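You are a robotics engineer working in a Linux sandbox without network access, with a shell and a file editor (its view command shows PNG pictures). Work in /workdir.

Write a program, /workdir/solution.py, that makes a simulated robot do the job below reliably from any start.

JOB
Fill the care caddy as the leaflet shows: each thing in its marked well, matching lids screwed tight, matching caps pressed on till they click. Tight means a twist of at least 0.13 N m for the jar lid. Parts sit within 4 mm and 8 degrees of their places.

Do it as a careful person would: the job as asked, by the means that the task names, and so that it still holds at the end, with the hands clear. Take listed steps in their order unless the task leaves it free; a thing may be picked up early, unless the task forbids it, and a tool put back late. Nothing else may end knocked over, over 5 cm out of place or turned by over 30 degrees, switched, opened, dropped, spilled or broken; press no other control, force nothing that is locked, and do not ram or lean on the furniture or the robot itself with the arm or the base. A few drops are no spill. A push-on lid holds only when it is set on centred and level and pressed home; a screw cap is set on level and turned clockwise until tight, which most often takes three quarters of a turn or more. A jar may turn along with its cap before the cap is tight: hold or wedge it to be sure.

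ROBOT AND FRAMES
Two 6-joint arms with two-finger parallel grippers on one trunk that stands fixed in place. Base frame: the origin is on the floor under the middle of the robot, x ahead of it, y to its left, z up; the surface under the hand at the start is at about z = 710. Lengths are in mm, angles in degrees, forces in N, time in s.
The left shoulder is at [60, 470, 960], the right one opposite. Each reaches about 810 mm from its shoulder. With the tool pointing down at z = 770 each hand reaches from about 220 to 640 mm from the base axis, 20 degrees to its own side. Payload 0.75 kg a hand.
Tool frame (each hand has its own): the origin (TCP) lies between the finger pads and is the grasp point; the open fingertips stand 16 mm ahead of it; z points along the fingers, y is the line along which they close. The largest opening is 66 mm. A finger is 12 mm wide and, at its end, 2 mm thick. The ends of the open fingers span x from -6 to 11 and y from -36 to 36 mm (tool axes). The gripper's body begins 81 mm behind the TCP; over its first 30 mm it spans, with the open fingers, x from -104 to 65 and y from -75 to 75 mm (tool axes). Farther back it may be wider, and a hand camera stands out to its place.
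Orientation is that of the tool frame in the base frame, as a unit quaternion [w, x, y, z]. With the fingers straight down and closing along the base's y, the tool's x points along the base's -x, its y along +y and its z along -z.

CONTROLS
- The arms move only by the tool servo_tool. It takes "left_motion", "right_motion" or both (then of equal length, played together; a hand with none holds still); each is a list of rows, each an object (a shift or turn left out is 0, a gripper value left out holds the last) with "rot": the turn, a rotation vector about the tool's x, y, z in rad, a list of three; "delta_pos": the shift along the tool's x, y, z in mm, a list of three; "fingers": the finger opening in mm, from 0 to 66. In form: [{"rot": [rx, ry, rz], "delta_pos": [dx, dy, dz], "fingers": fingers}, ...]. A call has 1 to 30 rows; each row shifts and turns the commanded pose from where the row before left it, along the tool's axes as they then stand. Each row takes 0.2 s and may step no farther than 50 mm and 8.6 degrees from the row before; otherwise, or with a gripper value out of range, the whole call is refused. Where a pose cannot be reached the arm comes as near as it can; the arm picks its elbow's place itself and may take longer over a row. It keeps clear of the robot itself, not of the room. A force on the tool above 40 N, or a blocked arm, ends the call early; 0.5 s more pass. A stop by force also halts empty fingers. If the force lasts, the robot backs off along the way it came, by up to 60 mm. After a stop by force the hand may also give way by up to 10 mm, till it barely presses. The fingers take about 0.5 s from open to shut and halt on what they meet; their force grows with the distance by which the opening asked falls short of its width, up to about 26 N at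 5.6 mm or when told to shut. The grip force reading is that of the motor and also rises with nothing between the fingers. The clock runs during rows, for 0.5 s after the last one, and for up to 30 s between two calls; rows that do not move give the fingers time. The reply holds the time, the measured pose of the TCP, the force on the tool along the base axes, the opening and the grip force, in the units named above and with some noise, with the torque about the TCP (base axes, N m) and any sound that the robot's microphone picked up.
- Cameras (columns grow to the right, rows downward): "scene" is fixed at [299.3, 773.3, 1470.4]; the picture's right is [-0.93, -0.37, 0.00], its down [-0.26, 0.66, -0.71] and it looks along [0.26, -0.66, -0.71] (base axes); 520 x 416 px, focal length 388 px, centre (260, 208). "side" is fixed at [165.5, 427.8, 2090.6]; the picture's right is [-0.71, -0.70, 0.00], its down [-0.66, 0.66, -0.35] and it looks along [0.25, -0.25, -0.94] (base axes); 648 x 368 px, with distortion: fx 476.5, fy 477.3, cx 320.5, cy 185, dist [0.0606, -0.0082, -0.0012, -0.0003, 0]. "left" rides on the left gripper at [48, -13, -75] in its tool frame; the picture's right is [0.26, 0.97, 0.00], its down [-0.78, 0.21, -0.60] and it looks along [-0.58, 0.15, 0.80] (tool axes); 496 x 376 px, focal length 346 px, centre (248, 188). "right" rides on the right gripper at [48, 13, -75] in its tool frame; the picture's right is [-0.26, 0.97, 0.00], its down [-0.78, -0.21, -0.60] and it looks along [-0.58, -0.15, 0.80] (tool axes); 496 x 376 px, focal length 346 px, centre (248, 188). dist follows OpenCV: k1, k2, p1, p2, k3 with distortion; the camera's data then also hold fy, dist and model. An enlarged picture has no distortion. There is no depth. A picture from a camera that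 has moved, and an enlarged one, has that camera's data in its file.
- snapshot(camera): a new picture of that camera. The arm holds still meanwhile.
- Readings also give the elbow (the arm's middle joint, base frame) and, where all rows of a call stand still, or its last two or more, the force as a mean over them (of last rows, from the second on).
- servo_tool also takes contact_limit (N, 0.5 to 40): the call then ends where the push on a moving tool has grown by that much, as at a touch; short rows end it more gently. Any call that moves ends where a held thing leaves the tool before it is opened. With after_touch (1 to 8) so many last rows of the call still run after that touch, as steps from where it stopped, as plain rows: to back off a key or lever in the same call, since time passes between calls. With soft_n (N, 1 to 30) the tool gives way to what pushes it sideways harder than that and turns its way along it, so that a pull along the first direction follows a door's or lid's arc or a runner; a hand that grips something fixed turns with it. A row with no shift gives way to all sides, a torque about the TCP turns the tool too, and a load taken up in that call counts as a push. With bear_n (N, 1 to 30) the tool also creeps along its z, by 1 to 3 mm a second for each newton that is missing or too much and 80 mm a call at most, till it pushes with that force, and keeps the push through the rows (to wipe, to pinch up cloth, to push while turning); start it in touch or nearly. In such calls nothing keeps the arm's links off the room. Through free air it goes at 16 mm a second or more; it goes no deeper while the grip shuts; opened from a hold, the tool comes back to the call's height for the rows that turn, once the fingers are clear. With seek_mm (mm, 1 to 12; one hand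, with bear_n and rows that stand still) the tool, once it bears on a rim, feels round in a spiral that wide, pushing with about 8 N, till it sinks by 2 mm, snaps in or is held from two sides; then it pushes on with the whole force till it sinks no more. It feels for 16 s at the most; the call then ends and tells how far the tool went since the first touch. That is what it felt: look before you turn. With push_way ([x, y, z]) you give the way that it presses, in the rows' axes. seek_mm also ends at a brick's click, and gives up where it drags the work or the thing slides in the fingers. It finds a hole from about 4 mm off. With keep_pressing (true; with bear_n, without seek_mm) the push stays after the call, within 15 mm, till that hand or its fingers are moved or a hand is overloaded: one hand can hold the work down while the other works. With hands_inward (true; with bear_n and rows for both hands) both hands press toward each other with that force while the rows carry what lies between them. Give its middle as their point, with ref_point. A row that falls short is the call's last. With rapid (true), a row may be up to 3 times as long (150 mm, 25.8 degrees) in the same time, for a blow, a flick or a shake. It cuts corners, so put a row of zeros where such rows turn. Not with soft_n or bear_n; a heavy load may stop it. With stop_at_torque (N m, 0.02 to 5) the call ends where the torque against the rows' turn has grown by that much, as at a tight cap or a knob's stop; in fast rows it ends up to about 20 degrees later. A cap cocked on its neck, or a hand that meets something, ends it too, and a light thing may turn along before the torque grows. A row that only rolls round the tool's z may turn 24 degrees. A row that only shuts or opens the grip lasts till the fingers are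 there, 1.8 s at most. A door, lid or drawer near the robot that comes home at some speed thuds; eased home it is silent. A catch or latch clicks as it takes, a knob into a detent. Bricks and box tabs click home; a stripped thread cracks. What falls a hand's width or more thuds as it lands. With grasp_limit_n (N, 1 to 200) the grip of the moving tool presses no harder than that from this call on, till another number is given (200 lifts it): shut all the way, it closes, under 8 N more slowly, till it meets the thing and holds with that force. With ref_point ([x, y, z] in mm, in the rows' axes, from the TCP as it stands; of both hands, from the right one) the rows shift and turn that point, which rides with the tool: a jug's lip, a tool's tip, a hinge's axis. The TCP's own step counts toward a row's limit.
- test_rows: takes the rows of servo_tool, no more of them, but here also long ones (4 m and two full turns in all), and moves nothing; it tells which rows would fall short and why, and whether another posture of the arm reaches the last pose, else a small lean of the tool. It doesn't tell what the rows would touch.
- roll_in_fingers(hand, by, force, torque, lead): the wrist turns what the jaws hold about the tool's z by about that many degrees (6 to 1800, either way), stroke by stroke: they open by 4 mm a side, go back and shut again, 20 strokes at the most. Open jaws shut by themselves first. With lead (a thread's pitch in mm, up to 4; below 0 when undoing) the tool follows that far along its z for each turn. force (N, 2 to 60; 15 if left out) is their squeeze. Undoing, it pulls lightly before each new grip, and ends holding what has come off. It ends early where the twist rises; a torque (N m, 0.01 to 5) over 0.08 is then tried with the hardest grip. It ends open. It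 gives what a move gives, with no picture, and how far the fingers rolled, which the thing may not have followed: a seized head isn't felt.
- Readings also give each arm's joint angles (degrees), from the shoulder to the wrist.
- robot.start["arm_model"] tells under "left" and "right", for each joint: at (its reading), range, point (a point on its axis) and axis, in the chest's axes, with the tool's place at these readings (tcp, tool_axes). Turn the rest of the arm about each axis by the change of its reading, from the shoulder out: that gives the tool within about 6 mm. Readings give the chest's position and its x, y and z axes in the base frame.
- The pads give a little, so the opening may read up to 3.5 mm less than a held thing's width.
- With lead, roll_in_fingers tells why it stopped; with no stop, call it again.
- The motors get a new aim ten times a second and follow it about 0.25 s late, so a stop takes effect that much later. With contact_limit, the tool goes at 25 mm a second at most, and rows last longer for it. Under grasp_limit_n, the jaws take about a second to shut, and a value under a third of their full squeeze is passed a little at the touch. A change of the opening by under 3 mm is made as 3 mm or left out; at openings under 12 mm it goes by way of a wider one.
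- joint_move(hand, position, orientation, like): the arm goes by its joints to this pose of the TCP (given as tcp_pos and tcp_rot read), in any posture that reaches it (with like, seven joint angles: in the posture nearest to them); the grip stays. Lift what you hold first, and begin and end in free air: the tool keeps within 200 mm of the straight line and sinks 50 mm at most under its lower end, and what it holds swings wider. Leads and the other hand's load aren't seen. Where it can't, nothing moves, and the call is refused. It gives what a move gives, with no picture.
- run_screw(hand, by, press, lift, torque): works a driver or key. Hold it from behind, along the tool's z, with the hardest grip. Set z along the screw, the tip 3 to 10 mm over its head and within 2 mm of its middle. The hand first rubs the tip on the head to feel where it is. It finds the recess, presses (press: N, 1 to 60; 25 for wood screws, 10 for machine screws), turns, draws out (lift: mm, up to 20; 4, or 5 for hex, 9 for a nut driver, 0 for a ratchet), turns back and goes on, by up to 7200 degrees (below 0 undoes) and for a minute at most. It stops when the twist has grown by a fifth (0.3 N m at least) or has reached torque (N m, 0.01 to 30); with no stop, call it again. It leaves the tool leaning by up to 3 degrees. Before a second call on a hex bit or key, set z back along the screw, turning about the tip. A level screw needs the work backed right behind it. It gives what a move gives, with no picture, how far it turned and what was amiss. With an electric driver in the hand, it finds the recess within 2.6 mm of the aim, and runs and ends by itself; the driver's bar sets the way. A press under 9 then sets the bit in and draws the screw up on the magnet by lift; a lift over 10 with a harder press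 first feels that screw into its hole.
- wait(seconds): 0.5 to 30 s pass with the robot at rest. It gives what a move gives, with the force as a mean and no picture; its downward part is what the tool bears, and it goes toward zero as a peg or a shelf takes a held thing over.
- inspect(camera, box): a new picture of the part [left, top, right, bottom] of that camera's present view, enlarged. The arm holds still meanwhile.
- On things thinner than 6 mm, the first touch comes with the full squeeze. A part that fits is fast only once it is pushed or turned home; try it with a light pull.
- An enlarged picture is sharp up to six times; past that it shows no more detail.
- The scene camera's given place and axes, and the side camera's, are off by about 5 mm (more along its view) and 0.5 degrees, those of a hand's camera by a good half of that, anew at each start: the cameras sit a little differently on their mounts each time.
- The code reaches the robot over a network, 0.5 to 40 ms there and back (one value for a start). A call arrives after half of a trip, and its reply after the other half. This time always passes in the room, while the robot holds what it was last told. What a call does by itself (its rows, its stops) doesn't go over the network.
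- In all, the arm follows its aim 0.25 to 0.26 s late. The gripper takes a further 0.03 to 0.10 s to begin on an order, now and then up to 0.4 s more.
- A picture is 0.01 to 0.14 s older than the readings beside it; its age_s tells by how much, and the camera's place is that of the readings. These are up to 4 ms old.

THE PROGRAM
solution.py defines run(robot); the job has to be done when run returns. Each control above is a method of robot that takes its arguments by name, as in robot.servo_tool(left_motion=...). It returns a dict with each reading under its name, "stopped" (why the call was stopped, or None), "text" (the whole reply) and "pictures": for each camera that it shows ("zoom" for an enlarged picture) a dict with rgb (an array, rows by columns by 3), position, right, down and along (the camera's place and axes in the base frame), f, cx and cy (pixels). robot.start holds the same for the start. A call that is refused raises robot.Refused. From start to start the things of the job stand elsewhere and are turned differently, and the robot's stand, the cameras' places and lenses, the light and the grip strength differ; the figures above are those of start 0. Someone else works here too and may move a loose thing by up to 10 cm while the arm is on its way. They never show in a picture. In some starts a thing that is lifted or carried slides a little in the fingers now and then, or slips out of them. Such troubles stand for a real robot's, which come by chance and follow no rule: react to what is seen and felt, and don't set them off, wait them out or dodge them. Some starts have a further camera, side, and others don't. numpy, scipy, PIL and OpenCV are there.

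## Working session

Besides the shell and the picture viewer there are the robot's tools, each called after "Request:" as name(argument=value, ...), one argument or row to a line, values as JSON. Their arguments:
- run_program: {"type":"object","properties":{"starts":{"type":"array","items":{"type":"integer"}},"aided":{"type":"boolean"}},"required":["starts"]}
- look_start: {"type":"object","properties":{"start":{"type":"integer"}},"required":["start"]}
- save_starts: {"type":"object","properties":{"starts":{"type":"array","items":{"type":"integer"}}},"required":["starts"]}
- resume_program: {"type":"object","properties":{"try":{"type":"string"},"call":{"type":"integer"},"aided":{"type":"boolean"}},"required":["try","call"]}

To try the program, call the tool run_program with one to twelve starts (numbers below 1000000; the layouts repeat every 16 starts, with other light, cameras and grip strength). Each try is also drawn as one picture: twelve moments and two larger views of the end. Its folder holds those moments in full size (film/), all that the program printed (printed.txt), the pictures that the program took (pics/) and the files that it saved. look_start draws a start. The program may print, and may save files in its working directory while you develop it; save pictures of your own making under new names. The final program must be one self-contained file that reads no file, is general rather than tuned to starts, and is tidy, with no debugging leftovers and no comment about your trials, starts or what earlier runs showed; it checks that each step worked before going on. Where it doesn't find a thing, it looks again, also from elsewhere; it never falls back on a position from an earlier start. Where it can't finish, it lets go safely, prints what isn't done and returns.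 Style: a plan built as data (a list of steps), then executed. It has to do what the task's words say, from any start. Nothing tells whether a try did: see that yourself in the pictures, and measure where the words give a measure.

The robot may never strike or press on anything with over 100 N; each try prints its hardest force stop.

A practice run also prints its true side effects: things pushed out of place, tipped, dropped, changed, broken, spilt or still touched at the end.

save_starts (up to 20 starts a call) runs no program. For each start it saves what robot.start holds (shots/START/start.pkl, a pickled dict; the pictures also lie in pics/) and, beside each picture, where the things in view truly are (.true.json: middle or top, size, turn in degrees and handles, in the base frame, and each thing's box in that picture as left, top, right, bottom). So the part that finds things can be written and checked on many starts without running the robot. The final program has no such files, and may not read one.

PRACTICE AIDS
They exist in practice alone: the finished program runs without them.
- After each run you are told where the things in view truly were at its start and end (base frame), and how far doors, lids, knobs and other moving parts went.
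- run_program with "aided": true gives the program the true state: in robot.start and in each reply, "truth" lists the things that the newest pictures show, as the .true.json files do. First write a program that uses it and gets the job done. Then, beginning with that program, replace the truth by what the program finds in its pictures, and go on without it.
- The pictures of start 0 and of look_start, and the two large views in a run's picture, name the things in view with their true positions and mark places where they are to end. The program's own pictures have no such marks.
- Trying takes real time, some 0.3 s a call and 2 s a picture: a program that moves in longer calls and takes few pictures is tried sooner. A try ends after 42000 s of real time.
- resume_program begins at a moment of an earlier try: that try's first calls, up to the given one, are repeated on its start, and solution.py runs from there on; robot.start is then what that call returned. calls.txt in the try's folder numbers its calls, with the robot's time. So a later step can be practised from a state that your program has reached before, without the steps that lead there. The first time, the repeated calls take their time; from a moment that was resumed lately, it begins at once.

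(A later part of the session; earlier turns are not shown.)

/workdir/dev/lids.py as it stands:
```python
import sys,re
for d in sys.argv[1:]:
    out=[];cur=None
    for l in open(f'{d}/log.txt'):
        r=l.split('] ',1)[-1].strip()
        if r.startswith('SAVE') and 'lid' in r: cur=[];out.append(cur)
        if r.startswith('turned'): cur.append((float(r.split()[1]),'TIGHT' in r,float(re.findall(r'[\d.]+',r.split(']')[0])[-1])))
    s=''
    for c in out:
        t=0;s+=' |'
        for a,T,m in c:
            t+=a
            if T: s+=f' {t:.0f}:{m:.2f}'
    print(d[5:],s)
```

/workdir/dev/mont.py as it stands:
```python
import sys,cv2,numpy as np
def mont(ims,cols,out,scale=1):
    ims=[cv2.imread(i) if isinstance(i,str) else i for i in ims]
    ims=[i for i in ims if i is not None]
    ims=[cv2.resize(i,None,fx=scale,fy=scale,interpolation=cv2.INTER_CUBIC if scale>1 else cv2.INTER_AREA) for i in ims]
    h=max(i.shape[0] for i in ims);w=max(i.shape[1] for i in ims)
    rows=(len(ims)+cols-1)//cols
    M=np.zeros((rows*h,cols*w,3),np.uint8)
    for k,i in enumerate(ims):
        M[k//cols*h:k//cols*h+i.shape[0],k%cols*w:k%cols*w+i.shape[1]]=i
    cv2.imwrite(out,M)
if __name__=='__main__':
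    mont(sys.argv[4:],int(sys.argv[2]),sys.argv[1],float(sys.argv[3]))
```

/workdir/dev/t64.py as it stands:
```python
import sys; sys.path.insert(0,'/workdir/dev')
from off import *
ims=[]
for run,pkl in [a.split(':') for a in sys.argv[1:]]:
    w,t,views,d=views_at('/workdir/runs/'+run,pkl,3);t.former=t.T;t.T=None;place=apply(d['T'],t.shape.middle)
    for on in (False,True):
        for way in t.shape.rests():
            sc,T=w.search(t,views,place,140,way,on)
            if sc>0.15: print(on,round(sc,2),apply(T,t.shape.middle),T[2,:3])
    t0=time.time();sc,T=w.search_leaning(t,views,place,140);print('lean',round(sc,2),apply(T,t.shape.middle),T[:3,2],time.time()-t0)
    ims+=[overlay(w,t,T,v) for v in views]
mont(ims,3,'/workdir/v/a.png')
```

Request:
run_program(
  starts=[233,234,235,236,237,238,239,240],
)

```text
start 233: the program ran to its end; ended at 1854 s after 1363 calls; force stops 0; side effects: none; picture: runs/037_start233/film.png
truly, at the start (base frame, mm): care caddy middle [495.0, 136.0, 730.0], turned -88.0 degrees; cleaner bottle middle [490.0, 517.0, 763.0], turned 51.0 degrees; protector bottle middle [609.0, 387.0, 763.0], turned 108.0 degrees; freshener bottle middle [521.0, 642.0, 727.0], turned 180.0 degrees; paint dauber middle [600.0, -175.0, 755.0], turned -90.0 degrees; paint dauber middle [600.0, -65.0, 755.0], turned -90.0 degrees; paint dauber middle [600.0, -230.0, 755.0], turned -90.0 degrees; paint dauber middle [625.0, -114.0, 755.0], turned 24.0 degrees; soft sneaker brush middle [437.0, 380.0, 736.0], turned 0.0 degrees; medium sneaker brush middle [382.0, 502.0, 736.0], turned 88.0 degrees; stiff sneaker brush middle [312.0, 416.0, 723.0], turned 59.0 degrees; cream jar middle [534.0, -161.0, 738.0],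 turned -157.0 degrees; cream jar middle [538.0, -225.0, 738.0], turned -90.0 degrees; cream jar middle [538.0, -75.0, 738.0], turned -90.0 degrees; suede eraser middle [431.0, -164.0, 735.0], turned 58.0 degrees; spray cap middle [556.0, 507.0, 729.0], turned 163.0 degrees
truly, at the end (base frame, mm): care caddy middle [497.0, 135.0, 730.0], turned -89.0 degrees; cleaner bottle middle [564.0, 265.0, 771.0], turned 19.0 degrees; protector bottle middle [565.0, 208.0, 771.0], turned 164.0 degrees; freshener bottle middle [566.0, 149.0, 771.0], turned 76.0 degrees; paint dauber middle [568.0, 99.0, 763.0], turned 4.0 degrees; paint dauber middle [569.0, 63.0, 763.0], turned -28.0 degrees; paint dauber middle [570.0, 28.0, 763.0], turned -101.0 degrees; paint dauber middle [571.0, -9.0, 763.0], turned 49.0 degrees; soft sneaker brush middle [504.0, 243.0, 744.0], turned -88.0 degrees; medium sneaker brush middle [507.0, 136.0, 744.0], turned -88.0 degrees; stiff sneaker brush middle [508.0, 28.0, 744.0], turned 92.0 degrees; cream jar middle [442.0, 256.0, 746.0], turned -92.0 degrees; cream jar middle [444.0, 182.0, 746.0], turned -2.0 degrees; cream jar middle [446.0, 108.0, 746.0], turned -92.0 degrees; suede eraser middle [448.0, 23.0, 743.0], turned 92.0 degrees; spray cap middle [564.0, 265.0, 811.0], turned 146.0 degrees
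stiff brush: the stiff brush is not where it was
stiff brush: there is no place to set it down
black dauber: it does not sit in its place
The caddy is filled.

start 234: the program ran to its end; ended at 1525 s after 1197 calls; force stops 0; side effects: none; picture: runs/037_start234/film.png
truly, at the start (base frame, mm): care caddy middle [514.0, 0.0, 730.0], turned -90.0 degrees; cleaner bottle middle [594.0, 300.0, 763.0], turned -90.0 degrees; protector bottle middle [607.0, 248.0, 763.0], turned -97.0 degrees; freshener bottle middle [594.0, 370.0, 763.0], turned -90.0 degrees; paint dauber middle [600.0, -325.0, 755.0], turned -90.0 degrees; paint dauber middle [588.0, -219.0, 755.0], turned 122.0 degrees; paint dauber middle [600.0, -380.0, 755.0], turned -90.0 degrees; paint dauber middle [600.0, -270.0, 755.0], turned -90.0 degrees; soft sneaker brush middle [441.0, 211.0, 736.0], turned -176.0 degrees; medium sneaker brush middle [448.0, 470.0, 730.0], turned -42.0 degrees; stiff sneaker brush middle [455.0, 350.0, 736.0], turned -51.0 degrees; cream jar middle [538.0, -300.0, 738.0], turned -90.0 degrees; cream jar middle [538.0, -375.0, 738.0], turned -90.0 degrees; cream jar middle [538.0, -225.0, 738.0], turned -90.0 degrees; suede eraser middle [436.0, -311.0, 735.0], turned -2.0 degrees; spray cap middle [527.0, 370.0, 729.0], turned -90.0 degrees
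truly, at the end (base frame, mm): care caddy middle [516.0, 0.0, 730.0], turned -90.0 degrees; cleaner bottle middle [587.0, 127.0, 771.0], turned -62.0 degrees; protector bottle middle [587.0, 69.0, 771.0], turned -97.0 degrees; freshener bottle middle [586.0, 11.0, 771.0], turned -35.0 degrees; paint dauber middle [585.0, -39.0, 763.0], turned -61.0 degrees; paint dauber middle [585.0, -74.0, 763.0], turned 152.0 degrees; paint dauber middle [585.0, -111.0, 763.0], turned -64.0 degrees; paint dauber middle [585.0, -146.0, 763.0], turned -68.0 degrees; soft sneaker brush middle [525.0, 108.0, 744.0], turned 89.0 degrees; medium sneaker brush middle [525.0, -1.0, 744.0], turned 89.0 degrees; stiff sneaker brush middle [525.0, -108.0, 744.0], turned -90.0 degrees; cream jar middle [464.0, 122.0, 746.0], turned -3.0 degrees; cream jar middle [464.0, 48.0, 746.0], turned -93.0 degrees; cream jar middle [463.0, -26.0, 746.0], turned -3.0 degrees; suede eraser middle [462.0, -112.0, 743.0], turned 90.0 degrees; spray cap middle [587.0, 127.0, 811.0], turned -105.0 degrees
teal lid: the fingers did not get round it
The caddy is filled.

start 235: the program ran to its end; ended at 1755 s after 1327 calls; force stops 0; side effects: none; picture: runs/037_start235/film.png
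truly, at the start (base frame, mm): care caddy middle [514.0, 50.0, 730.0], turned -90.0 degrees; cleaner bottle middle [525.0, 479.0, 757.0], turned -159.0 degrees; protector bottle middle [594.0, 280.0, 763.0], turned -90.0 degrees; freshener bottle middle [594.0, 420.0, 763.0], turned -90.0 degrees; paint dauber middle [543.0, -191.0, 755.0], turned -51.0 degrees; paint dauber middle [588.0, -258.0, 755.0], turned -177.0 degrees; paint dauber middle [600.0, -330.0, 755.0], turned -90.0 degrees; paint dauber middle [600.0, -220.0, 755.0], turned -90.0 degrees; soft sneaker brush middle [410.0, 280.0, 736.0], turned -41.0 degrees; medium sneaker brush middle [409.0, 533.0, 730.0], turned 10.0 degrees; stiff sneaker brush middle [320.0, 403.0, 723.0], turned -105.0 degrees; cream jar middle [538.0, -250.0, 738.0], turned -90.0 degrees; cream jar middle [538.0, -325.0, 738.0], turned -90.0 degrees; cream jar middle [492.0, -179.0, 738.0], turned -1.0 degrees; suede eraser middle [415.0, -454.0, 729.0], turned 141.0 degrees; spray cap middle [621.0, 359.0, 729.0], turned -84.0 degrees
truly, at the end (base frame, mm): care caddy middle [515.0, 50.0, 730.0], turned -91.0 degrees; cleaner bottle middle [587.0, 177.0, 771.0], turned 171.0 degrees; protector bottle middle [586.0, 120.0, 771.0], turned -80.0 degrees; freshener bottle middle [585.0, 60.0, 771.0], turned -106.0 degrees; paint dauber middle [584.0, 12.0, 763.0], turned 25.0 degrees; paint dauber middle [585.0, -24.0, 763.0], turned -176.0 degrees; paint dauber middle [584.0, -60.0, 763.0], turned -62.0 degrees; paint dauber middle [584.0, -97.0, 763.0], turned -72.0 degrees; soft sneaker brush middle [526.0, 159.0, 744.0], turned -91.0 degrees; medium sneaker brush middle [525.0, 50.0, 744.0], turned 89.0 degrees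; stiff sneaker brush middle [523.0, -57.0, 744.0], turned 89.0 degrees; cream jar middle [464.0, 173.0, 746.0], turned -4.0 degrees; cream jar middle [463.0, 99.0, 746.0], turned -4.0 degrees; cream jar middle [462.0, 25.0, 746.0], turned 87.0 degrees; suede eraser middle [462.0, -61.0, 743.0], turned -91.0 degrees; spray cap middle [587.0, 177.0, 811.0], turned -109.0 degrees
teal jar: the right arm was stopped: stopped in row 6 (right hand): the held thing left the tool; the commanded pose is now the measured one
teal lid: the teal lid is not where it was
stiff brush: the stiff brush is not where it was
The caddy is filled.

start 236: the program ran to its end; ended at 1497 s after 1154 calls; force stops 0; side effects: none; picture: runs/037_start236/film.png
truly, at the start (base frame, mm): care caddy middle [514.0, 0.0, 730.0], turned -90.0 degrees; cleaner bottle middle [594.0, 300.0, 763.0], turned -90.0 degrees; protector bottle middle [607.0, 209.0, 763.0], turned 4.0 degrees; freshener bottle middle [468.0, 363.0, 763.0], turned 56.0 degrees; paint dauber middle [600.0, -325.0, 755.0], turned -90.0 degrees; paint dauber middle [549.0, -239.0, 755.0], turned -30.0 degrees; paint dauber middle [600.0, -380.0, 755.0], turned -90.0 degrees; paint dauber middle [600.0, -270.0, 755.0], turned -90.0 degrees; soft sneaker brush middle [437.0, 230.0, 736.0], turned 0.0 degrees; medium sneaker brush middle [300.0, 289.0, 730.0], turned -28.0 degrees; stiff sneaker brush middle [390.0, 454.0, 730.0], turned 176.0 degrees; cream jar middle [538.0, -300.0, 738.0], turned -90.0 degrees; cream jar middle [538.0, -375.0, 738.0], turned -90.0 degrees; cream jar middle [269.0, -113.0, 732.0], turned 130.0 degrees; suede eraser middle [378.0, -399.0, 735.0], turned -70.0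 degrees; spray cap middle [534.0, 348.0, 729.0], turned 52.0 degrees
truly, at the end (base frame, mm): care caddy middle [516.0, -1.0, 730.0], turned -90.0 degrees; cleaner bottle middle [588.0, 126.0, 771.0], turned -108.0 degrees; protector bottle middle [587.0, 68.0, 771.0], turned 12.0 degrees; freshener bottle middle [586.0, 11.0, 771.0], turned 179.0 degrees; paint dauber middle [585.0, -40.0, 763.0], turned -51.0 degrees; paint dauber middle [585.0, -76.0, 763.0], turned -14.0 degrees; paint dauber middle [585.0, -112.0, 763.0], turned -50.0 degrees; paint dauber middle [584.0, -148.0, 763.0], turned -60.0 degrees; soft sneaker brush middle [525.0, 107.0, 744.0], turned -90.0 degrees; medium sneaker brush middle [525.0, -2.0, 744.0], turned 90.0 degrees; stiff sneaker brush middle [524.0, -110.0, 744.0], turned 90.0 degrees; cream jar middle [465.0, 121.0, 746.0], turned -4.0 degrees; cream jar middle [464.0, 47.0, 746.0], turned -94.0 degrees; cream jar middle [463.0, -27.0, 746.0], turned 87.0 degrees; suede eraser middle [463.0, -112.0, 743.0], turned 90.0 degrees; spray cap middle [588.0, 126.0, 811.0], turned 29.0 degrees
The caddy is filled.

start 237: the program ran to its end; ended at 1717 s after 1315 calls; force stops 0; side effects: none; picture: runs/037_start237/film.png
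truly, at the start (base frame, mm): care caddy middle [564.0, 50.0, 730.0], turned -90.0 degrees; cleaner bottle middle [644.0, 350.0, 763.0], turned -90.0 degrees; protector bottle middle [673.0, 300.0, 763.0], turned 167.0 degrees; freshener bottle middle [644.0, 420.0, 763.0], turned -90.0 degrees; paint dauber middle [650.0, -275.0, 755.0], turned -90.0 degrees; paint dauber middle [659.0, -172.0, 755.0], turned -138.0 degrees; paint dauber middle [650.0, -330.0, 755.0], turned -90.0 degrees; paint dauber middle [591.0, -179.0, 755.0], turned -73.0 degrees; soft sneaker brush middle [456.0, 268.0, 736.0], turned -165.0 degrees; medium sneaker brush middle [449.0, 409.0, 736.0], turned 4.0 degrees; stiff sneaker brush middle [434.0, 501.0, 723.0], turned -11.0 degrees; cream jar middle [588.0, -250.0, 738.0], turned -90.0 degrees; cream jar middle [557.0, -347.0, 738.0], turned -159.0 degrees; cream jar middle [410.0, 5.0, 737.0], turned -41.0 degrees; suede eraser middle [407.0, -235.0, 733.0], turned 168.0 degrees; spray cap middle [411.0, 213.0, 727.0], turned -15.0 degrees
truly, at the end (base frame, mm): care caddy middle [529.0, 44.0, 730.0], turned -95.0 degrees; cleaner bottle middle [611.0, 165.0, 771.0], turned -104.0 degrees; protector bottle middle [605.0, 108.0, 771.0], turned 152.0 degrees; freshener bottle middle [600.0, 50.0, 771.0], turned -73.0 degrees; paint dauber middle [595.0, 1.0, 763.0], turned -36.0 degrees; paint dauber middle [591.0, -36.0, 763.0], turned -135.0 degrees; paint dauber middle [588.0, -71.0, 763.0], turned -71.0 degrees; paint dauber middle [585.0, -108.0, 763.0], turned -70.0 degrees; soft sneaker brush middle [548.0, 150.0, 744.0], turned 85.0 degrees; medium sneaker brush middle [537.0, 43.0, 744.0], turned 85.0 degrees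; stiff sneaker brush middle [528.0, -64.0, 744.0], turned -95.0 degrees; cream jar middle [488.0, 171.0, 746.0], turned 82.0 degrees; cream jar middle [481.0, 97.0, 746.0], turned -8.0 degrees; cream jar middle [474.0, 23.0, 746.0], turned 172.0 degrees; suede eraser middle [467.0, -63.0, 743.0], turned 85.0 degrees; spray cap middle [611.0, 165.0, 811.0], turned 140.0 degrees
making room: the left arm was stopped: stopped in row 7 (left hand): the held thing left the tool; the commanded pose is now the measured one
The caddy is filled.

start 238: the program ran to its end; ended at 1662 s after 1272 calls; force stops 0; side effects: none; picture: runs/037_start238/film.png
truly, at the start (base frame, mm): care caddy middle [514.0, 50.0, 730.0], turned -90.0 degrees; cleaner bottle middle [594.0, 350.0, 763.0], turned -90.0 degrees; protector bottle middle [594.0, 280.0, 763.0], turned -90.0 degrees; freshener bottle middle [594.0, 420.0, 763.0], turned -90.0 degrees; paint dauber middle [531.0, -199.0, 755.0], turned 159.0 degrees; paint dauber middle [589.0, -263.0, 755.0], turned -65.0 degrees; paint dauber middle [555.0, -147.0, 755.0], turned -25.0 degrees; paint dauber middle [600.0, -220.0, 755.0], turned -90.0 degrees; soft sneaker brush middle [437.0, 280.0, 736.0], turned 0.0 degrees; medium sneaker brush middle [439.0, 358.0, 736.0], turned 143.0 degrees; stiff sneaker brush middle [332.0, 318.0, 730.0], turned 101.0 degrees; cream jar middle [538.0, -250.0, 738.0], turned -90.0 degrees; cream jar middle [538.0, -325.0, 738.0], turned -90.0 degrees; cream jar middle [319.0, -53.0, 732.0], turned -102.0 degrees; suede eraser middle [358.0, -336.0, 734.0], turned 31.0 degrees; spray cap middle [543.0, 403.0, 729.0], turned -89.0 degrees
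truly, at the end (base frame, mm): care caddy middle [517.0, 51.0, 730.0], turned -90.0 degrees; cleaner bottle middle [589.0, 178.0, 771.0], turned -117.0 degrees; protector bottle middle [588.0, 120.0, 771.0], turned -86.0 degrees; freshener bottle middle [588.0, 62.0, 771.0], turned -111.0 degrees; paint dauber middle [587.0, 13.0, 763.0], turned 102.0 degrees; paint dauber middle [588.0, -23.0, 763.0], turned -62.0 degrees; paint dauber middle [586.0, -59.0, 763.0], turned -24.0 degrees; paint dauber middle [587.0, -95.0, 763.0], turned -81.0 degrees; soft sneaker brush middle [528.0, 158.0, 744.0], turned -90.0 degrees; medium sneaker brush middle [527.0, 50.0, 744.0], turned -90.0 degrees; stiff sneaker brush middle [526.0, -56.0, 744.0], turned 90.0 degrees; cream jar middle [466.0, 173.0, 746.0], turned -93.0 degrees; cream jar middle [466.0, 99.0, 746.0], turned -3.0 degrees; cream jar middle [465.0, 26.0, 746.0], turned -93.0 degrees; suede eraser middle [465.0, -60.0, 743.0], turned -90.0 degrees; spray cap middle [589.0, 178.0, 811.0], turned -145.0 degrees
purple jar: the right arm was stopped: stopped in row 4 (right hand): the held thing left the tool; the commanded pose is now the measured one
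The caddy is filled.

start 239: the program ran to its end; ended at 1475 s after 1123 calls; force stops 0; side effects: none; picture: runs/037_start239/film.png
truly, at the start (base frame, mm): care caddy middle [459.0, -94.0, 730.0], turned 4.0 degrees; cleaner bottle middle [520.0, 316.0, 763.0], turned 96.0 degrees; protector bottle middle [578.0, 150.0, 763.0], turned -7.0 degrees; freshener bottle middle [466.0, 429.0, 727.0], turned 180.0 degrees; paint dauber middle [600.0, -375.0, 755.0], turned -90.0 degrees; paint dauber middle [582.0, -241.0, 755.0], turned -176.0 degrees; paint dauber middle [600.0, -430.0, 755.0], turned -90.0 degrees; paint dauber middle [587.0, -301.0, 755.0], turned 58.0 degrees; soft sneaker brush middle [437.0, 180.0, 736.0], turned 0.0 degrees; medium sneaker brush middle [363.0, 333.0, 736.0], turned -146.0 degrees; stiff sneaker brush middle [337.0, 264.0, 733.0], turned 5.0 degrees; cream jar middle [531.0, -334.0, 738.0], turned 166.0 degrees; cream jar middle [538.0, -425.0, 738.0], turned -90.0 degrees; cream jar middle [538.0, -275.0, 738.0], turned -90.0 degrees; suede eraser middle [392.0, -483.0, 732.0], turned -62.0 degrees; spray cap middle [594.0, 307.0, 729.0], turned -83.0 degrees
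truly, at the end (base frame, mm): care caddy middle [460.0, -92.0, 730.0], turned 3.0 degrees; cleaner bottle middle [328.0, -29.0, 771.0], turned 50.0 degrees; protector bottle middle [386.0, -27.0, 771.0], turned -48.0 degrees; freshener bottle middle [445.0, -24.0, 771.0], turned 86.0 degrees; paint dauber middle [494.0, -21.0, 763.0], turned -31.0 degrees; paint dauber middle [530.0, -18.0, 763.0], turned -169.0 degrees; paint dauber middle [566.0, -16.0, 763.0], turned -39.0 degrees; paint dauber middle [602.0, -14.0, 763.0], turned 122.0 degrees; soft sneaker brush middle [351.0, -90.0, 744.0], turned -177.0 degrees; medium sneaker brush middle [460.0, -83.0, 744.0], turned 3.0 degrees; stiff sneaker brush middle [568.0, -77.0, 744.0], turned -177.0 degrees; cream jar middle [341.0, -151.0, 746.0], turned 90.0 degrees; cream jar middle [415.0, -147.0, 746.0], turned -90.0 degrees; cream jar middle [489.0, -143.0, 746.0], turned -90.0 degrees; suede eraser middle [575.0, -137.0, 743.0], turned 3.0 degrees; spray cap middle [328.0, -29.0, 811.0], turned -111.0 degrees
The caddy is filled.

start 240: the program ran to its end; ended at 1627 s after 1238 calls; force stops 0; side effects: none; picture: runs/037_start240/film.png
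truly, at the start (base frame, mm): care caddy middle [514.0, 50.0, 730.0], turned -90.0 degrees; cleaner bottle middle [594.0, 350.0, 763.0], turned -90.0 degrees; protector bottle middle [620.0, 262.0, 763.0], turned -124.0 degrees; freshener bottle middle [532.0, 365.0, 763.0], turned -152.0 degrees; paint dauber middle [600.0, -275.0, 755.0], turned -90.0 degrees; paint dauber middle [607.0, -181.0, 755.0], turned -156.0 degrees; paint dauber middle [600.0, -330.0, 755.0], turned -90.0 degrees; paint dauber middle [509.0, -378.0, 749.0], turned -8.0 degrees; soft sneaker brush middle [437.0, 252.0, 736.0], turned -3.0 degrees; medium sneaker brush middle [298.0, 307.0, 730.0], turned 123.0 degrees; stiff sneaker brush middle [393.0, 456.0, 736.0], turned -81.0 degrees; cream jar middle [538.0, -250.0, 738.0], turned -90.0 degrees; cream jar middle [538.0, -325.0, 738.0], turned -90.0 degrees; cream jar middle [270.0, -138.0, 732.0], turned -57.0 degrees; suede eraser middle [349.0, -260.0, 733.0], turned -147.0 degrees; spray cap middle [526.0, 441.0, 729.0], turned -143.0 degrees
truly, at the end (base frame, mm): care caddy middle [516.0, 49.0, 730.0], turned -91.0 degrees; cleaner bottle middle [587.0, 176.0, 771.0], turned -112.0 degrees; protector bottle middle [587.0, 118.0, 771.0], turned -133.0 degrees; freshener bottle middle [586.0, 60.0, 771.0], turned -167.0 degrees; paint dauber middle [586.0, 11.0, 763.0], turned -8.0 degrees; paint dauber middle [585.0, -25.0, 763.0], turned -136.0 degrees; paint dauber middle [586.0, -61.0, 763.0], turned -62.0 degrees; paint dauber middle [585.0, -97.0, 763.0], turned 47.0 degrees; soft sneaker brush middle [527.0, 157.0, 744.0], turned -91.0 degrees; medium sneaker brush middle [526.0, 49.0, 744.0], turned -91.0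 degrees; stiff sneaker brush middle [524.0, -58.0, 744.0], turned 89.0 degrees; cream jar middle [465.0, 172.0, 746.0], turned -3.0 degrees; cream jar middle [464.0, 98.0, 746.0], turned -93.0 degrees; cream jar middle [464.0, 24.0, 746.0], turned -93.0 degrees; suede eraser middle [463.0, -62.0, 743.0], turned -91.0 degrees; spray cap middle [587.0, 176.0, 811.0], turned -175.0 degrees
yellow jar: the yellow jar is not where it was
yellow jar: the yellow jar is not where it was
The caddy is filled.
```

```bash
cd /workdir; python3 dev/lids.py runs/037_*; for r in runs/037_*; do echo "$r snaps: $(grep SOUND $r/log.txt | cut -d' ' -f1,4-7 | tr '\n' ';')"; done
```

```text
037_start233  | 545:0.73 549:0.76 | 546:0.70 551:0.64 | 555:0.62 567:0.72
037_start234  | 546:0.53 552:0.73 | 546:0.61 550:0.84 555:0.69 | 548:0.75 562:0.77
037_start235  | 545:0.70 558:0.57 | 545:0.72 549:0.77 | 547:0.83 557:1.00
037_start236  | 545:0.73 564:0.53 | 554:0.77 560:0.51 | 544:0.52 549:0.86
037_start237  | 557:0.54 575:0.62 | 545:0.67 550:0.62 | 547:0.62 552:0.59
037_start238  | 562:0.54 576:0.71 | 546:0.52 553:0.53 | 569:0.52 582:0.69
037_start239  | 551:0.76 560:0.57 | 568:0.55 585:0.63 | 546:0.70 556:0.54
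037_start240  | 545:0.76 549:0.69 | 546:0.51 550:0.81 | 549:0.54 568:0.66
runs/037_start233 snaps: [1251 heard: snap snap;[1282 heard: snap snap;[1347 heard: snap snap;
runs/037_start234 snaps: [1081 heard: snap snap;[1139 heard: snap snap;[1178 heard: snap snap;
runs/037_start235 snaps: [1234 heard: snap snap;[1268 heard: snap snap;[1308 heard: snap snap;
runs/037_start236 snaps: [1029 heard: snap snap;[1070 heard: snap snap;[1135 heard: snap snap;
runs/037_start237 snaps: [1206 heard: snap snap;[1250 heard: snap snap;[1296 heard: snap snap;
runs/037_start238 snaps: [1149 heard: snap snap;[1189 heard: snap snap;[1256 heard: snap snap;
runs/037_start239 snaps: [1033 heard: snap snap;[1066 heard: snap snap;[1104 heard: snap snap;
runs/037_start240 snaps: [1095 heard: snap snap;[1160 heard: snap snap;[1219 heard: snap snap;
```

```bash
cd /workdir; python3 dev/st.py runs/037_* | cut -c1-200 | head -120
```

```text
== runs/037_start233
[757 1109] stiff brush left -40.0 | check stiff brush 0.13 [0.16 0.7 ] [-10.86 69.64 0.74] [ 0. -0.01 -43.58]
[757 1109] stiff brush left -40.0 | TROUBLE stiff brush the stiff brush is not where it was
[771 1130] stiff brush left -40.0 | find stiff brush 0.26 [ 269.36 -173.2 748.85] [ 0.98 -0.01 0.2 ]
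[787 1183] stiff brush right -38.22 | grip 0.45 foot [17.11 0.44 2.82] turn [-0.51 23.69 0.44] w 25.7
[787 1183] stiff brush right -38.22 | TROUBLE stiff brush there is no place to set it down
[793 1191] stiff brush right -38.22 | grip 0.44 foot [-4.45 -0.57 0.22] turn [ 1.17 -6.24 0.23] w 25.7
[808 1208] stiff brush right -38.22 | caddy None 3 [96 59] [492.62 139.21 -88.28]
[960 1403] black dauber right 54.97 | grip 0.34 foot [ 0.86 0.7 -2.31] turn [-0.26 0.52 0.43] w 20.9
[978 1418] black dauber right 54.97 | TROUBLE black dauber it does not sit in its place
== runs/037_start234
[135 186] None | find stiff brush 0.26 [455.13 348.85 735.93] [-0. -0. 1.]
[314 444] purple lid left 5.0 | at grasp [-0.47 1.83 -2.95] -0.9
[470 685] teal lid right -13.67 | at grasp [-2.88 2.56 -3.75] 0.4
[477 691] teal lid right -13.67 | at grasp [-0.93 1.61 -5.47] -3.0
[480 695] teal lid right -13.67 | TROUBLE teal lid the fingers did not get round it
[1116 1435] orange cap left 25.01 | stuck off [ 0.54 -1.09 9.25] rot [-0.35 0.09 0.18] F [ 7. -4. 7.5]
== runs/037_start235
[211 315] teal jar right 10.0 | STOPPED servo_tool stopped in row 6 (right hand): the held thing left the tool; the commanded pose is now the measured one
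[211 315] teal jar right 10.0 | TROUBLE teal jar the right arm was stopped: stopped in row 6 (right hand): the held thing left the tool; the commanded pose is now
[446 643] teal lid left 5.0 | check teal lid 0.0 [0.01 0. ] [ 0.71 -0.14 0.03] [-0. 0. 0.04]
[446 643] teal lid left 5.0 | TROUBLE teal lid the teal lid is not where it was
[750 1064] stiff brush left -40.0 | grip 0.15 foot [-0.38 0.17 1.07] turn [ 1.51 -0.03 -0.08] w 39.0
[755 1077] stiff brush left -40.0 | grip 0.21 foot [-3.55 -0.74 -2.76] turn [-0.32 13.21 0.18] w 39.0
[758 1080] stiff brush left -40.0 | grip 0.24 foot [ 3.64 -0.2 3.87] turn [-0.16 -0.08 0.22] w 39.0
[773 1093] stiff brush left -40.0 | check stiff brush 0.0 [0. 0.67] [ 36.84 -15.21 0.63] [ -0.07 0.04 -177.66]
[773 1093] stiff brush left -40.0 | TROUBLE stiff brush the stiff brush is not where it was
[800 1166] stiff brush left 44.99 | grip 0.11 foot [-0.58 -0.39 -2.5 ] turn [ 0.72 -0.05 -0.41] w 39.0
[861 1257] stiff brush right -20.11 | grip 0.59 foot [-8.7 0.07 3.48] turn [ 0.01 -11.81 0.12] w 25.7
[890 1296] stiff brush right -19.99 | grip 0.62 foot [-8.91 0.19 5.44] turn [ 0.06 -9.88 0.08] w 25.7
[1157 1575] freshener bottle left 24.99 | grip 0.54 foot [-2.29 0.05 1.62] turn [ 0.14 -0.01 -0.03] w 31.6
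== runs/037_start236
[456 675] teal lid right -20.0 | at grasp [-0.27 0.84 -4. ] -0.3
[1105 1443] pink cap left 35.01 | stuck off [0.89 0.31 9.13] rot [ 0.26 -0.16 0.02] F [-0.8 2.4 8.6]
== runs/037_start237
[157 248] yellow jar left 10.16 | STOPPED servo_tool stopped in row 7 (left hand): the held thing left the tool; the commanded pose is now the measured one
[157 248] yellow jar left 10.16 | TROUBLE making room the left arm was stopped: stopped in row 7 (left hand): the held thing left the tool; the commanded pose is no
[319 465] teal jar right 4.99 | grip 0.67 foot [0.69 0.04 3.32] turn [-0.05 0.62 -0.43] w 39.3
[332 485] teal jar left 5.01 | check teal jar 0.68 [0.81 0.75] [-28.1 55.13 0.75] [-0.04 0.04 15.39]
[700 1020] yellow lid right -19.99 | at grasp [-1.29 2.97 -2.16] 2.2
[739 1077] yellow lid right -19.99 | at grasp [-2.1 3.51 -6.01] -3.1
[869 1233] stiff brush left -39.99 | check stiff brush 0.46 [0.55 0.73] [-0.82 -4.78 0.93] [0.03 0.02 9.3 ]
[1147 1532] freshener bottle left 35.0 | grip 0.48 foot [-1.76 -0.45 1.86] turn [ 0.12 0.04 -0.1 ] w 31.7
== runs/037_start238
[149 239] purple jar right -25.03 | STOPPED servo_tool stopped in row 4 (right hand): the held thing left the tool; the commanded pose is now the measured one
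[149 239] purple jar right -25.03 | TROUBLE purple jar the right arm was stopped: stopped in row 4 (right hand): the held thing left the tool; the commanded pose is n
[240 384] teal jar right 10.01 | grip 0.59 foot [0.46 0.03 3.15] turn [ 0.01 -0.6 -0.11] w 39.1
[312 462] yellow jar left 9.99 | stuck off [-0.85 0.99 11.4 ] rot [0.36 0.18 0.06] F [-7.8 7.4 2.4]
[316 466] yellow jar left 9.99 | grip 0.65 foot [-0.04 0.12 4.86] turn [-0.15 -2.05 0.11] w 39.1
[644 968] yellow lid right 15.0 | at grasp [-1.85 3.03 -3.59] -2.5
[1036 1416] protector bottle left 19.97 | grip 0.67 foot [-2.43 -0.15 2.22] turn [ 0.36 -0.07 -0.06] w 31.5
== runs/037_start239
[136 188] None | find stiff brush 0.26 [340.36 263.92 733.8 ] [0.1 0.03 1. ]
[605 890] medium brush right 10.01 | grip 0.49 foot [-2.12 -0.23 2.43] turn [-0.23 -3.35 -1.01] w 26.0
[751 1055] black dauber right 24.98 | caddy None 3 [58 27] [465.26 -92.08 3.54]
== runs/037_start240
[259 378] yellow jar right -20.03 | check yellow jar 0.11 [0.18 0.4 ] [-59.72 -30.78 -0.33] [ 0.03 -0.01 32.76]
[259 378] yellow jar right -20.03 | TROUBLE yellow jar the yellow jar is not where it was
[275 403] yellow jar right 44.99 | check yellow jar 0.18 [0.29 0.41] [ 0.17 -0.28 -0.65] [-0.01 0.05 1.84]
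[275 403] yellow jar right 44.99 | TROUBLE yellow jar the yellow jar is not where it was
[595 934] yellow lid right 15.0 | at grasp [-1.08 2.32 -4.06] -2.2
[744 1111] stiff brush left -5.06 | grip 0.51 foot [-2.63 -0.04 1.92] turn [-0.15 -6.11 -0.7 ] w 25.9
[1192 1575] pink cap left 25.0 | stuck off [ 1.13 -1. 9.07] rot [-0.13 -0.14 0.09] F [ 9.8 -7.4 11.1]
```

```bash
cd /workdir; python3 - <<'E'
import glob,os,sys
sys.path.insert(0,'dev')
from mont import mont
fs=[]
for r in sorted(glob.glob('runs/037_*')):
    p=sorted(glob.glob(r+'/pics/*.png'),key=lambda f:int(os.path.basename(f).split('_')[0]))
    fs.append(p[-1])
mont(fs,4,'v/a.png',0.9)
E
A=runs/037_start233/d; B=runs/037_start235/d; C=runs/037_start240/d; ls $A | awk -F_ '$1>735 && $1<800 && /jpg/' | tr '\n' ' '; ls $A | awk -F_ '$1>945 && $1<995 && /jpg/' | tr '\n' ' ';echo; ls $B | awk -F_ '$1>735 && $1<830 && /jpg/' | tr '\n' ' '; echo;  ls $C | awk -F_ '$1>250 && $1<310 && /jpg/' | tr '\n' ' '
```

```text
0740_grip.jpg 0745_grip.jpg 0757_check.jpg 0771_found.jpg 0774_check.jpg 0783_grip.jpg 0787_grip.jpg 0793_grip.jpg 0796_grip.jpg 0947_check.jpg 0956_grip.jpg 0960_grip.jpg 0978_place.jpg 0992_place.jpg 
0738_place.jpg 0741_check.jpg 0750_grip.jpg 0755_grip.jpg 0758_grip.jpg 0761_grip.jpg 0773_check.jpg 0787_found.jpg 0791_check.jpg 0800_grip.jpg 0804_grip.jpg 0814_check.jpg 0817_check.jpg 0826_grip.jpg 
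0255_place.jpg 0259_check.jpg 0272_found.jpg 0275_check.jpg 0288_found.jpg 0291_check.jpg 0300_grip.jpg 0304_grip.jpg 
```

View /workdir/v/a.png

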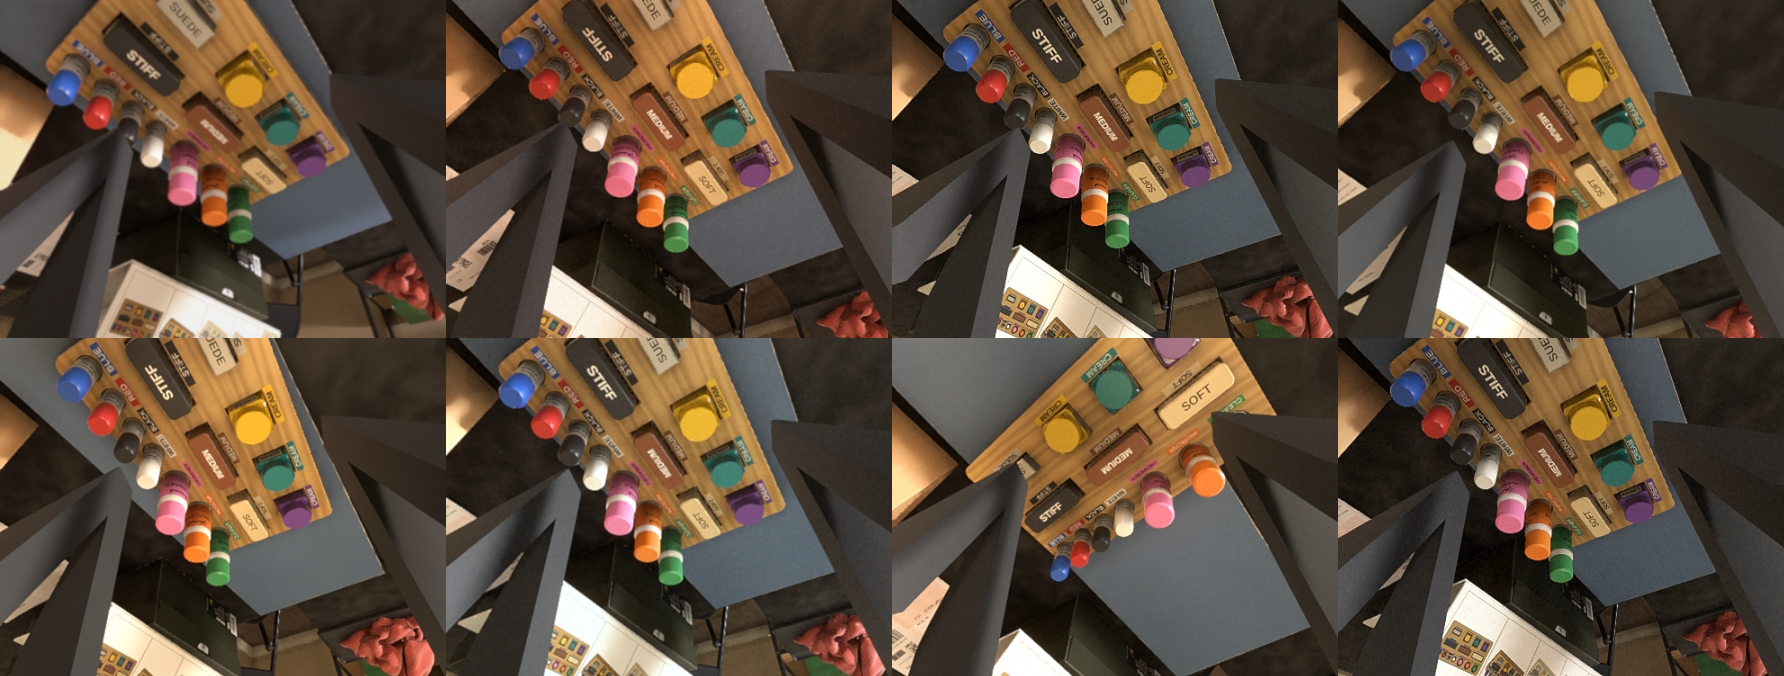

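```bash
cd /workdir; A=runs/037_start233/d; B=runs/037_start235/d; C=runs/037_start240/d; python3 dev/mont.py v/a.png 4 0.9 $A/0740_grip.jpg $A/0745_grip.jpg $A/0757_check.jpg $A/0771_found.jpg $B/0741_check.jpg $B/0750_grip.jpg $B/0761_grip.jpg $B/0773_check.jpg $C/0259_check.jpg $C/0275_check.jpg $C/0291_check.jpg $A/0978_place.jpg; sed -n '/SAVE .* stiff brush/,/SAVE .* suede/p' runs/037_start233/log.txt | grep -v "   caddy\|travel\|  in \[" | cut -c1-170 | head -50;  sed -n '/SAVE .* stiff brush/,/SAVE .* suede/p' runs/037_start235/log.txt | grep -v "   caddy\|travel\|  in \[" | cut -c1-170 | head -40
```

```text
[727 1063] SAVE 727 stiff brush
[727 1063] hop stiff brush left lean -40.0 open 60.0 [ 252. -172.  751.] 18.43
[731 1078] check stiff brush 0.48 [0.53 0.84] [-0.19 -0.26 -0.66] [-0.03 -0.01 -0.14]
[736 1083] at grasp [ 0.11 -0.67 -0.33] 2.3
[738 1086] closed 38.9 40 33.4 [-0.66 -1.72 -0.43]
[740 1087] grip 0.29 foot [ 0.71 -0.15  0.57] turn [ 0.54 -0.01 -0.07] w 38.9
[745 1098]    held [0.4  0.33 0.33 0.28]
[745 1098] grip 0.34 foot [ 0.01 -0.21  0.92] turn [-0.39  0.27  0.34] w 38.9
[747 1100]       sink [ 1.02 -1.01 10.74] 6.1 5.0
[748 1101]       sink [ 4.25 -1.74 10.03] 4.1 5.0
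[749 1101]       sink [ 3.27 -1.43  8.22] 1.4 5.0
[750 1102]       sink [1.41 0.61 4.04] 2.1 5.0
[751 1103]       sink [-1.24 -0.44  1.33] 2.7 5.0
[752 1104]       sink [-1.63 -1.37  0.68] 7.9 5.0
[752 1104]    set down off [-1.63 -1.39  0.69] rot [0.13 0.03 0.05] F [-2.8  5.9  7.9] M [-0.05  0.04 -0.09] lag [ 0.17  0.93  0.76 -0.47  0.06  0.23] w 38.9
[757 1109] check stiff brush 0.13 [0.16 0.7 ] [-10.86  69.64   0.74] [  0.    -0.01 -43.58]
[757 1109] TROUBLE stiff brush the stiff brush is not where it was
[771 1130] leaning 0.24 0.33
[771 1130] find stiff brush 0.26 [ 269.36 -173.2   748.85] [ 0.98 -0.01  0.2 ]
[771 1130] hop stiff brush right lean -38.22 open 47.0 None 5.61
[774 1166] check stiff brush 0.38 [0.52 0.58] [-2.45 -1.96  0.29] [0.82 0.06 3.31]
[779 1171] at grasp [ 0.22 -0.24 -0.42] 2.2
[781 1173] closed 25.7 27 33.1 [-0.83 -0.33 -0.81]
[783 1174] grip 0.31 foot [ 1.6   0.45 -0.45] turn [-0.93  1.63 -0.29] w 25.7
[787 1183]    held [0.31 0.19 0.35 0.45]
[787 1183] grip 0.45 foot [17.11  0.44  2.82] turn [-0.51 23.69  0.44] w 25.7
[787 1183] TROUBLE stiff brush there is no place to set it down
[793 1191]    held [0.39 0.44 0.44 0.38]
[793 1191] grip 0.44 foot [-4.45 -0.57  0.22] turn [ 1.17 -6.24  0.23] w 25.7
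[796 1197]    held [0.37 0.24 0.15 0.21]
[796 1197] grip 0.3 foot [-0.02 -0.49  0.03] turn [ 0.61 -0.3   0.36] w 25.7
[798 1199]       sink [ 1.12  1.86 13.06] 3.6 4.8
[799 1200]       sink [-2.86 -0.82  6.39] 2.9 4.8
[800 1201]       sink [-0.32 -0.16  3.22] 3.0 4.8
[801 1202]       sink [-0.3  -0.57 -1.21] 5.5 4.8
[802 1202]       sink [ 1.29  1.41 -1.88] 4.3 4.8
[803 1203]       sink [ 1.99  2.16 -1.48] 9.4 4.8
[803 1203]    set down off [ 2.12  2.38 -1.48] rot [ 0.61 -0.36 -0.2 ] F [-4.8 -6.   9.4] M [-0.11 -0.14 -0.03] lag [-0.25  1.15  0.25 -0.03 -0.33 -0.16] w 25.7
[808 1208] check stiff brush 0.33 [0.41 0.69] [-0.81 -0.27 -0.6 ] [-0.06  0.02  1.1 ]
[808 1208] hop stiff brush left lean -14.95 open 47.0 None 3.68
[812 1220] check stiff brush 0.35 [0.48 0.58] [ 0.32 -3.78  0.21] [ 0.   -0.    1.95]
[817 1225] at grasp [-0.77 -1.11 -0.29] 3.1
[819 1227] closed 25.9 27 32.5 [-1.56 -0.57 -1.84]
[821 1228] grip 0.49 foot [ 0.44 -0.57 -0.31] turn [ 0.12  0.   -0.77] w 25.9
[826 1239]    held [0.54 0.46 0.47 0.44]
[826 1239] grip 0.45 foot [ 0.29 -0.25 -0.18] turn [ 0.03  0.04 -0.24] w 25.9
[828 1241]       sink [-0.36  0.05 29.44] 2.4 2.9
[829 1242]       sink [-0.06  0.23 23.57] 3.0 2.9
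[830 1242]       sink [-2.39  2.36 18.02] 2.9 2.9
[831 1243]       sink [-0.1   2.15 12.35] 2.6 2.9
[738 1043] SAVE 738 stiff brush
[738 1043] hop stiff brush left lean -40.0 open 60.0 [262.68 -62.   751.  ] 19.29
[741 1056] check stiff brush 0.29 [0.42 0.53] [-1.2  -0.63 -0.59] [-0.01 -0.04 -0.42]
[746 1061] at grasp [-0.82 -0.16  0.38] 2.0
[748 1063] closed 39.0 40 33.0 [-1.85 -0.71  0.04]
[750 1064] grip 0.15 foot [-0.38  0.17  1.07] turn [ 1.51 -0.03 -0.08] w 39.0
[755 1077]    held [0.17 0.11 0.12 0.21]
[755 1077] grip 0.21 foot [-3.55 -0.74 -2.76] turn [-0.32 13.21  0.18] w 39.0
[758 1080]    held [0.15 0.24 0.24 0.22]
[758 1080] grip 0.24 foot [ 3.64 -0.2   3.87] turn [-0.16 -0.08  0.22] w 39.0
[761 1082]    held [0.25 0.23 0.22 0.23]
[761 1082] grip 0.21 foot [ 0.03 -0.02  0.47] turn [-0.37 -0.23  0.32] w 39.0
[763 1084]       sink [ 1.03 -0.89 13.6 ] 4.0 5.0
[764 1085]       sink [-0.02  0.17  8.68] 3.8 5.0
[765 1086]       sink [0.07 0.12 4.22] 4.2 5.0
[766 1086]       sink [ 0.31 -0.99  2.5 ] 3.3 5.0
[767 1087]       sink [ 0.17 -1.92  1.56] 7.1 5.0
[768 1088]       sink [ 0.7  -2.28  1.56] 7.9 5.0
[768 1088]    set down off [ 0.65 -2.36  1.45] rot [-0.49 -0.1   0.26] F [-2.6  4.9  7.9] M [-0.12 -0.2  -0.14] lag [ 0.01  1.14  0.68  0.01 -0.33 -0.29] w 39.0
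[773 1093] check stiff brush 0.0 [0.   0.67] [ 36.84 -15.21   0.63] [  -0.07    0.04 -177.66]
[773 1093] TROUBLE stiff brush the stiff brush is not where it was
[787 1115] leaning 0.43 0.47
[787 1115] find stiff brush 0.43 [311.01 -33.57 723.68] [0. 1. 0.]
[787 1115] hop stiff brush left lean 44.99 open 60.0 [258.68 410.   751.  ] 24.31
[791 1157] check stiff brush 0.27 [0.41 0.46] [-1.6  -1.25 -0.03] [-0.13  0.1  -0.06]
[796 1163] at grasp [ 0.7  -1.2  -0.19] 3.4
[798 1165] closed 39.0 40 32.8 [ 1.31 -2.51 -0.05]
[800 1166] grip 0.11 foot [-0.58 -0.39 -2.5 ] turn [ 0.72 -0.05 -0.41] w 39.0
[804 1175]    held [0.29 0.34 0.25 0.23]
[804 1175] grip 0.34 foot [ 0.24 -0.56  1.2 ] turn [ 0.1  -0.    0.09] w 39.0
[806 1177]       sink [ 0.01  0.55 10.39] 2.9 2.4
[807 1178]       sink [ 0.5  -0.5   6.85] 3.0 2.4
[808 1179]       sink [-1.94  1.11  2.6 ] 3.7 2.4
[809 1180]       sink [-1.9   0.82  0.51] 10.4 2.4
[809 1180]    set down off [-1.94  0.89  0.6 ] rot [ 0.27  0.46 -0.23] F [-5.1  2.6 10.4] M [ 0.08 -0.07 -0.08] lag [-0.34  1.12 -0.31  0.29 -0.6   0.15] w 39.0
[814 1185] check stiff brush 0.47 [0.54 0.79] [0.96 1.12 0.47] [-0.05  0.07 -1.5 ]
[814 1185] hop stiff brush left lean -45.09 open 47.0 [ 280. -172.  710.] 12.31
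[817 1196] check stiff brush 0.42 [0.52 0.7 ] [-1.07 -0.2   0.53] [ 0.27 -0.09  0.9 ]
[822 1201] at grasp [-0.41 -0.72  0.12] 3.2
[824 1203] closed 25.7 27 33.3 [-0.95 -1.32 -0.25]
```

View /workdir/v/a.png

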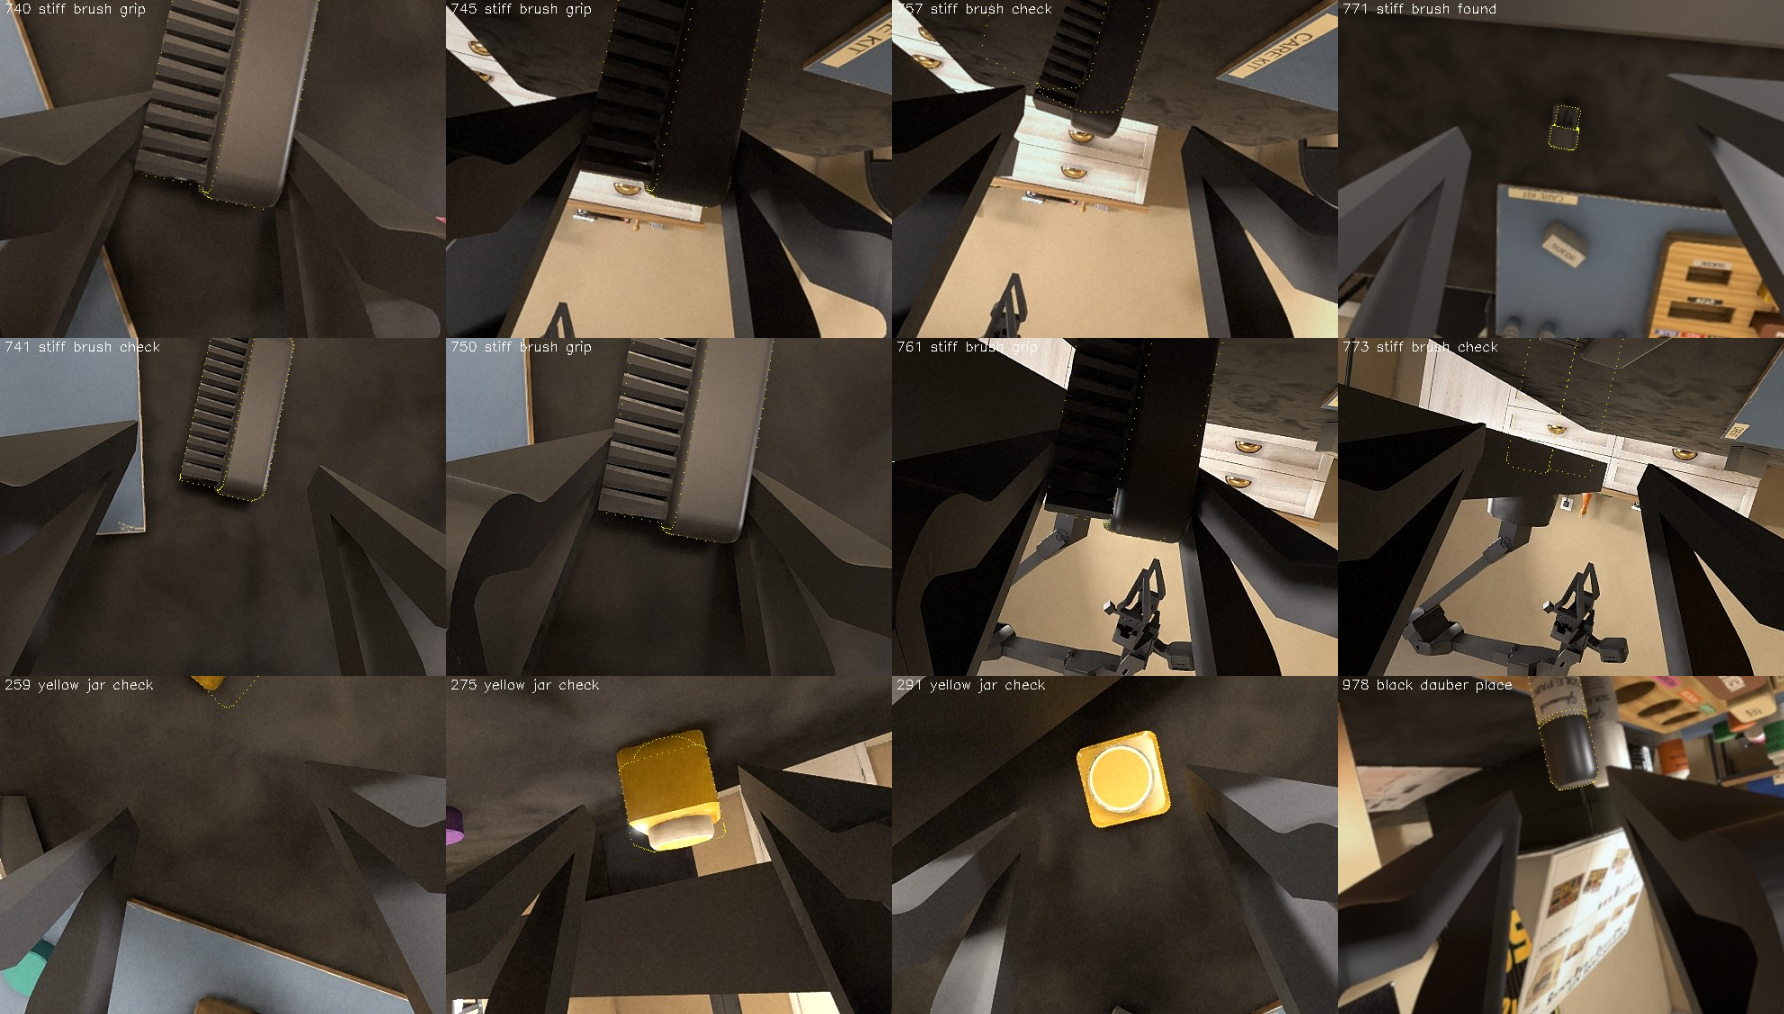

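```bash
cd /workdir; grep -n "find yellow jar\|leaning" runs/037_start240/log.txt; python3 dev/t64.py 037_start240:0272_found 037_start240:0288_found 2>&1 | tail -22
```

```text
50:[135 194] find yellow jar 0.72 [ 269.26 -141.32  732.83] [-0. -0.  1.]
184:[272 393] find yellow jar 0.62 [ 205.56 -184.85  732.31] [-0.  0. -1.]
196:[288 422] leaning 0.47 0.47
197:[288 422] find yellow jar 0.47 [ 205.64 -184.72  732.8 ] [ 0. -0.  1.]
False 0.62 [ 205.69 -184.93  732.7 ] [-0.  0.  1.]
False 0.39 [ 210.03 -186.5   730.16] [ 0.  1. -0.]
False 0.66 [ 205.72 -184.9   732.32] [ 0.  0. -1.]
lean 0.62 [ 205.66 -184.9   733.57] [ 0. -0.  1.] 23.55567240715027
False 0.47 [ 205.83 -184.79  732.83] [ 0. -0.  1.]
False 0.28 [ 202.2  -183.73  730.09] [0. 1. 0.]
False 0.4 [ 204.74 -185.87  732.21] [ 0. -0. -1.]
lean 0.47 [ 205.69 -184.95  734.22] [-0.01 -0.01  1.  ] 22.083332777023315
```

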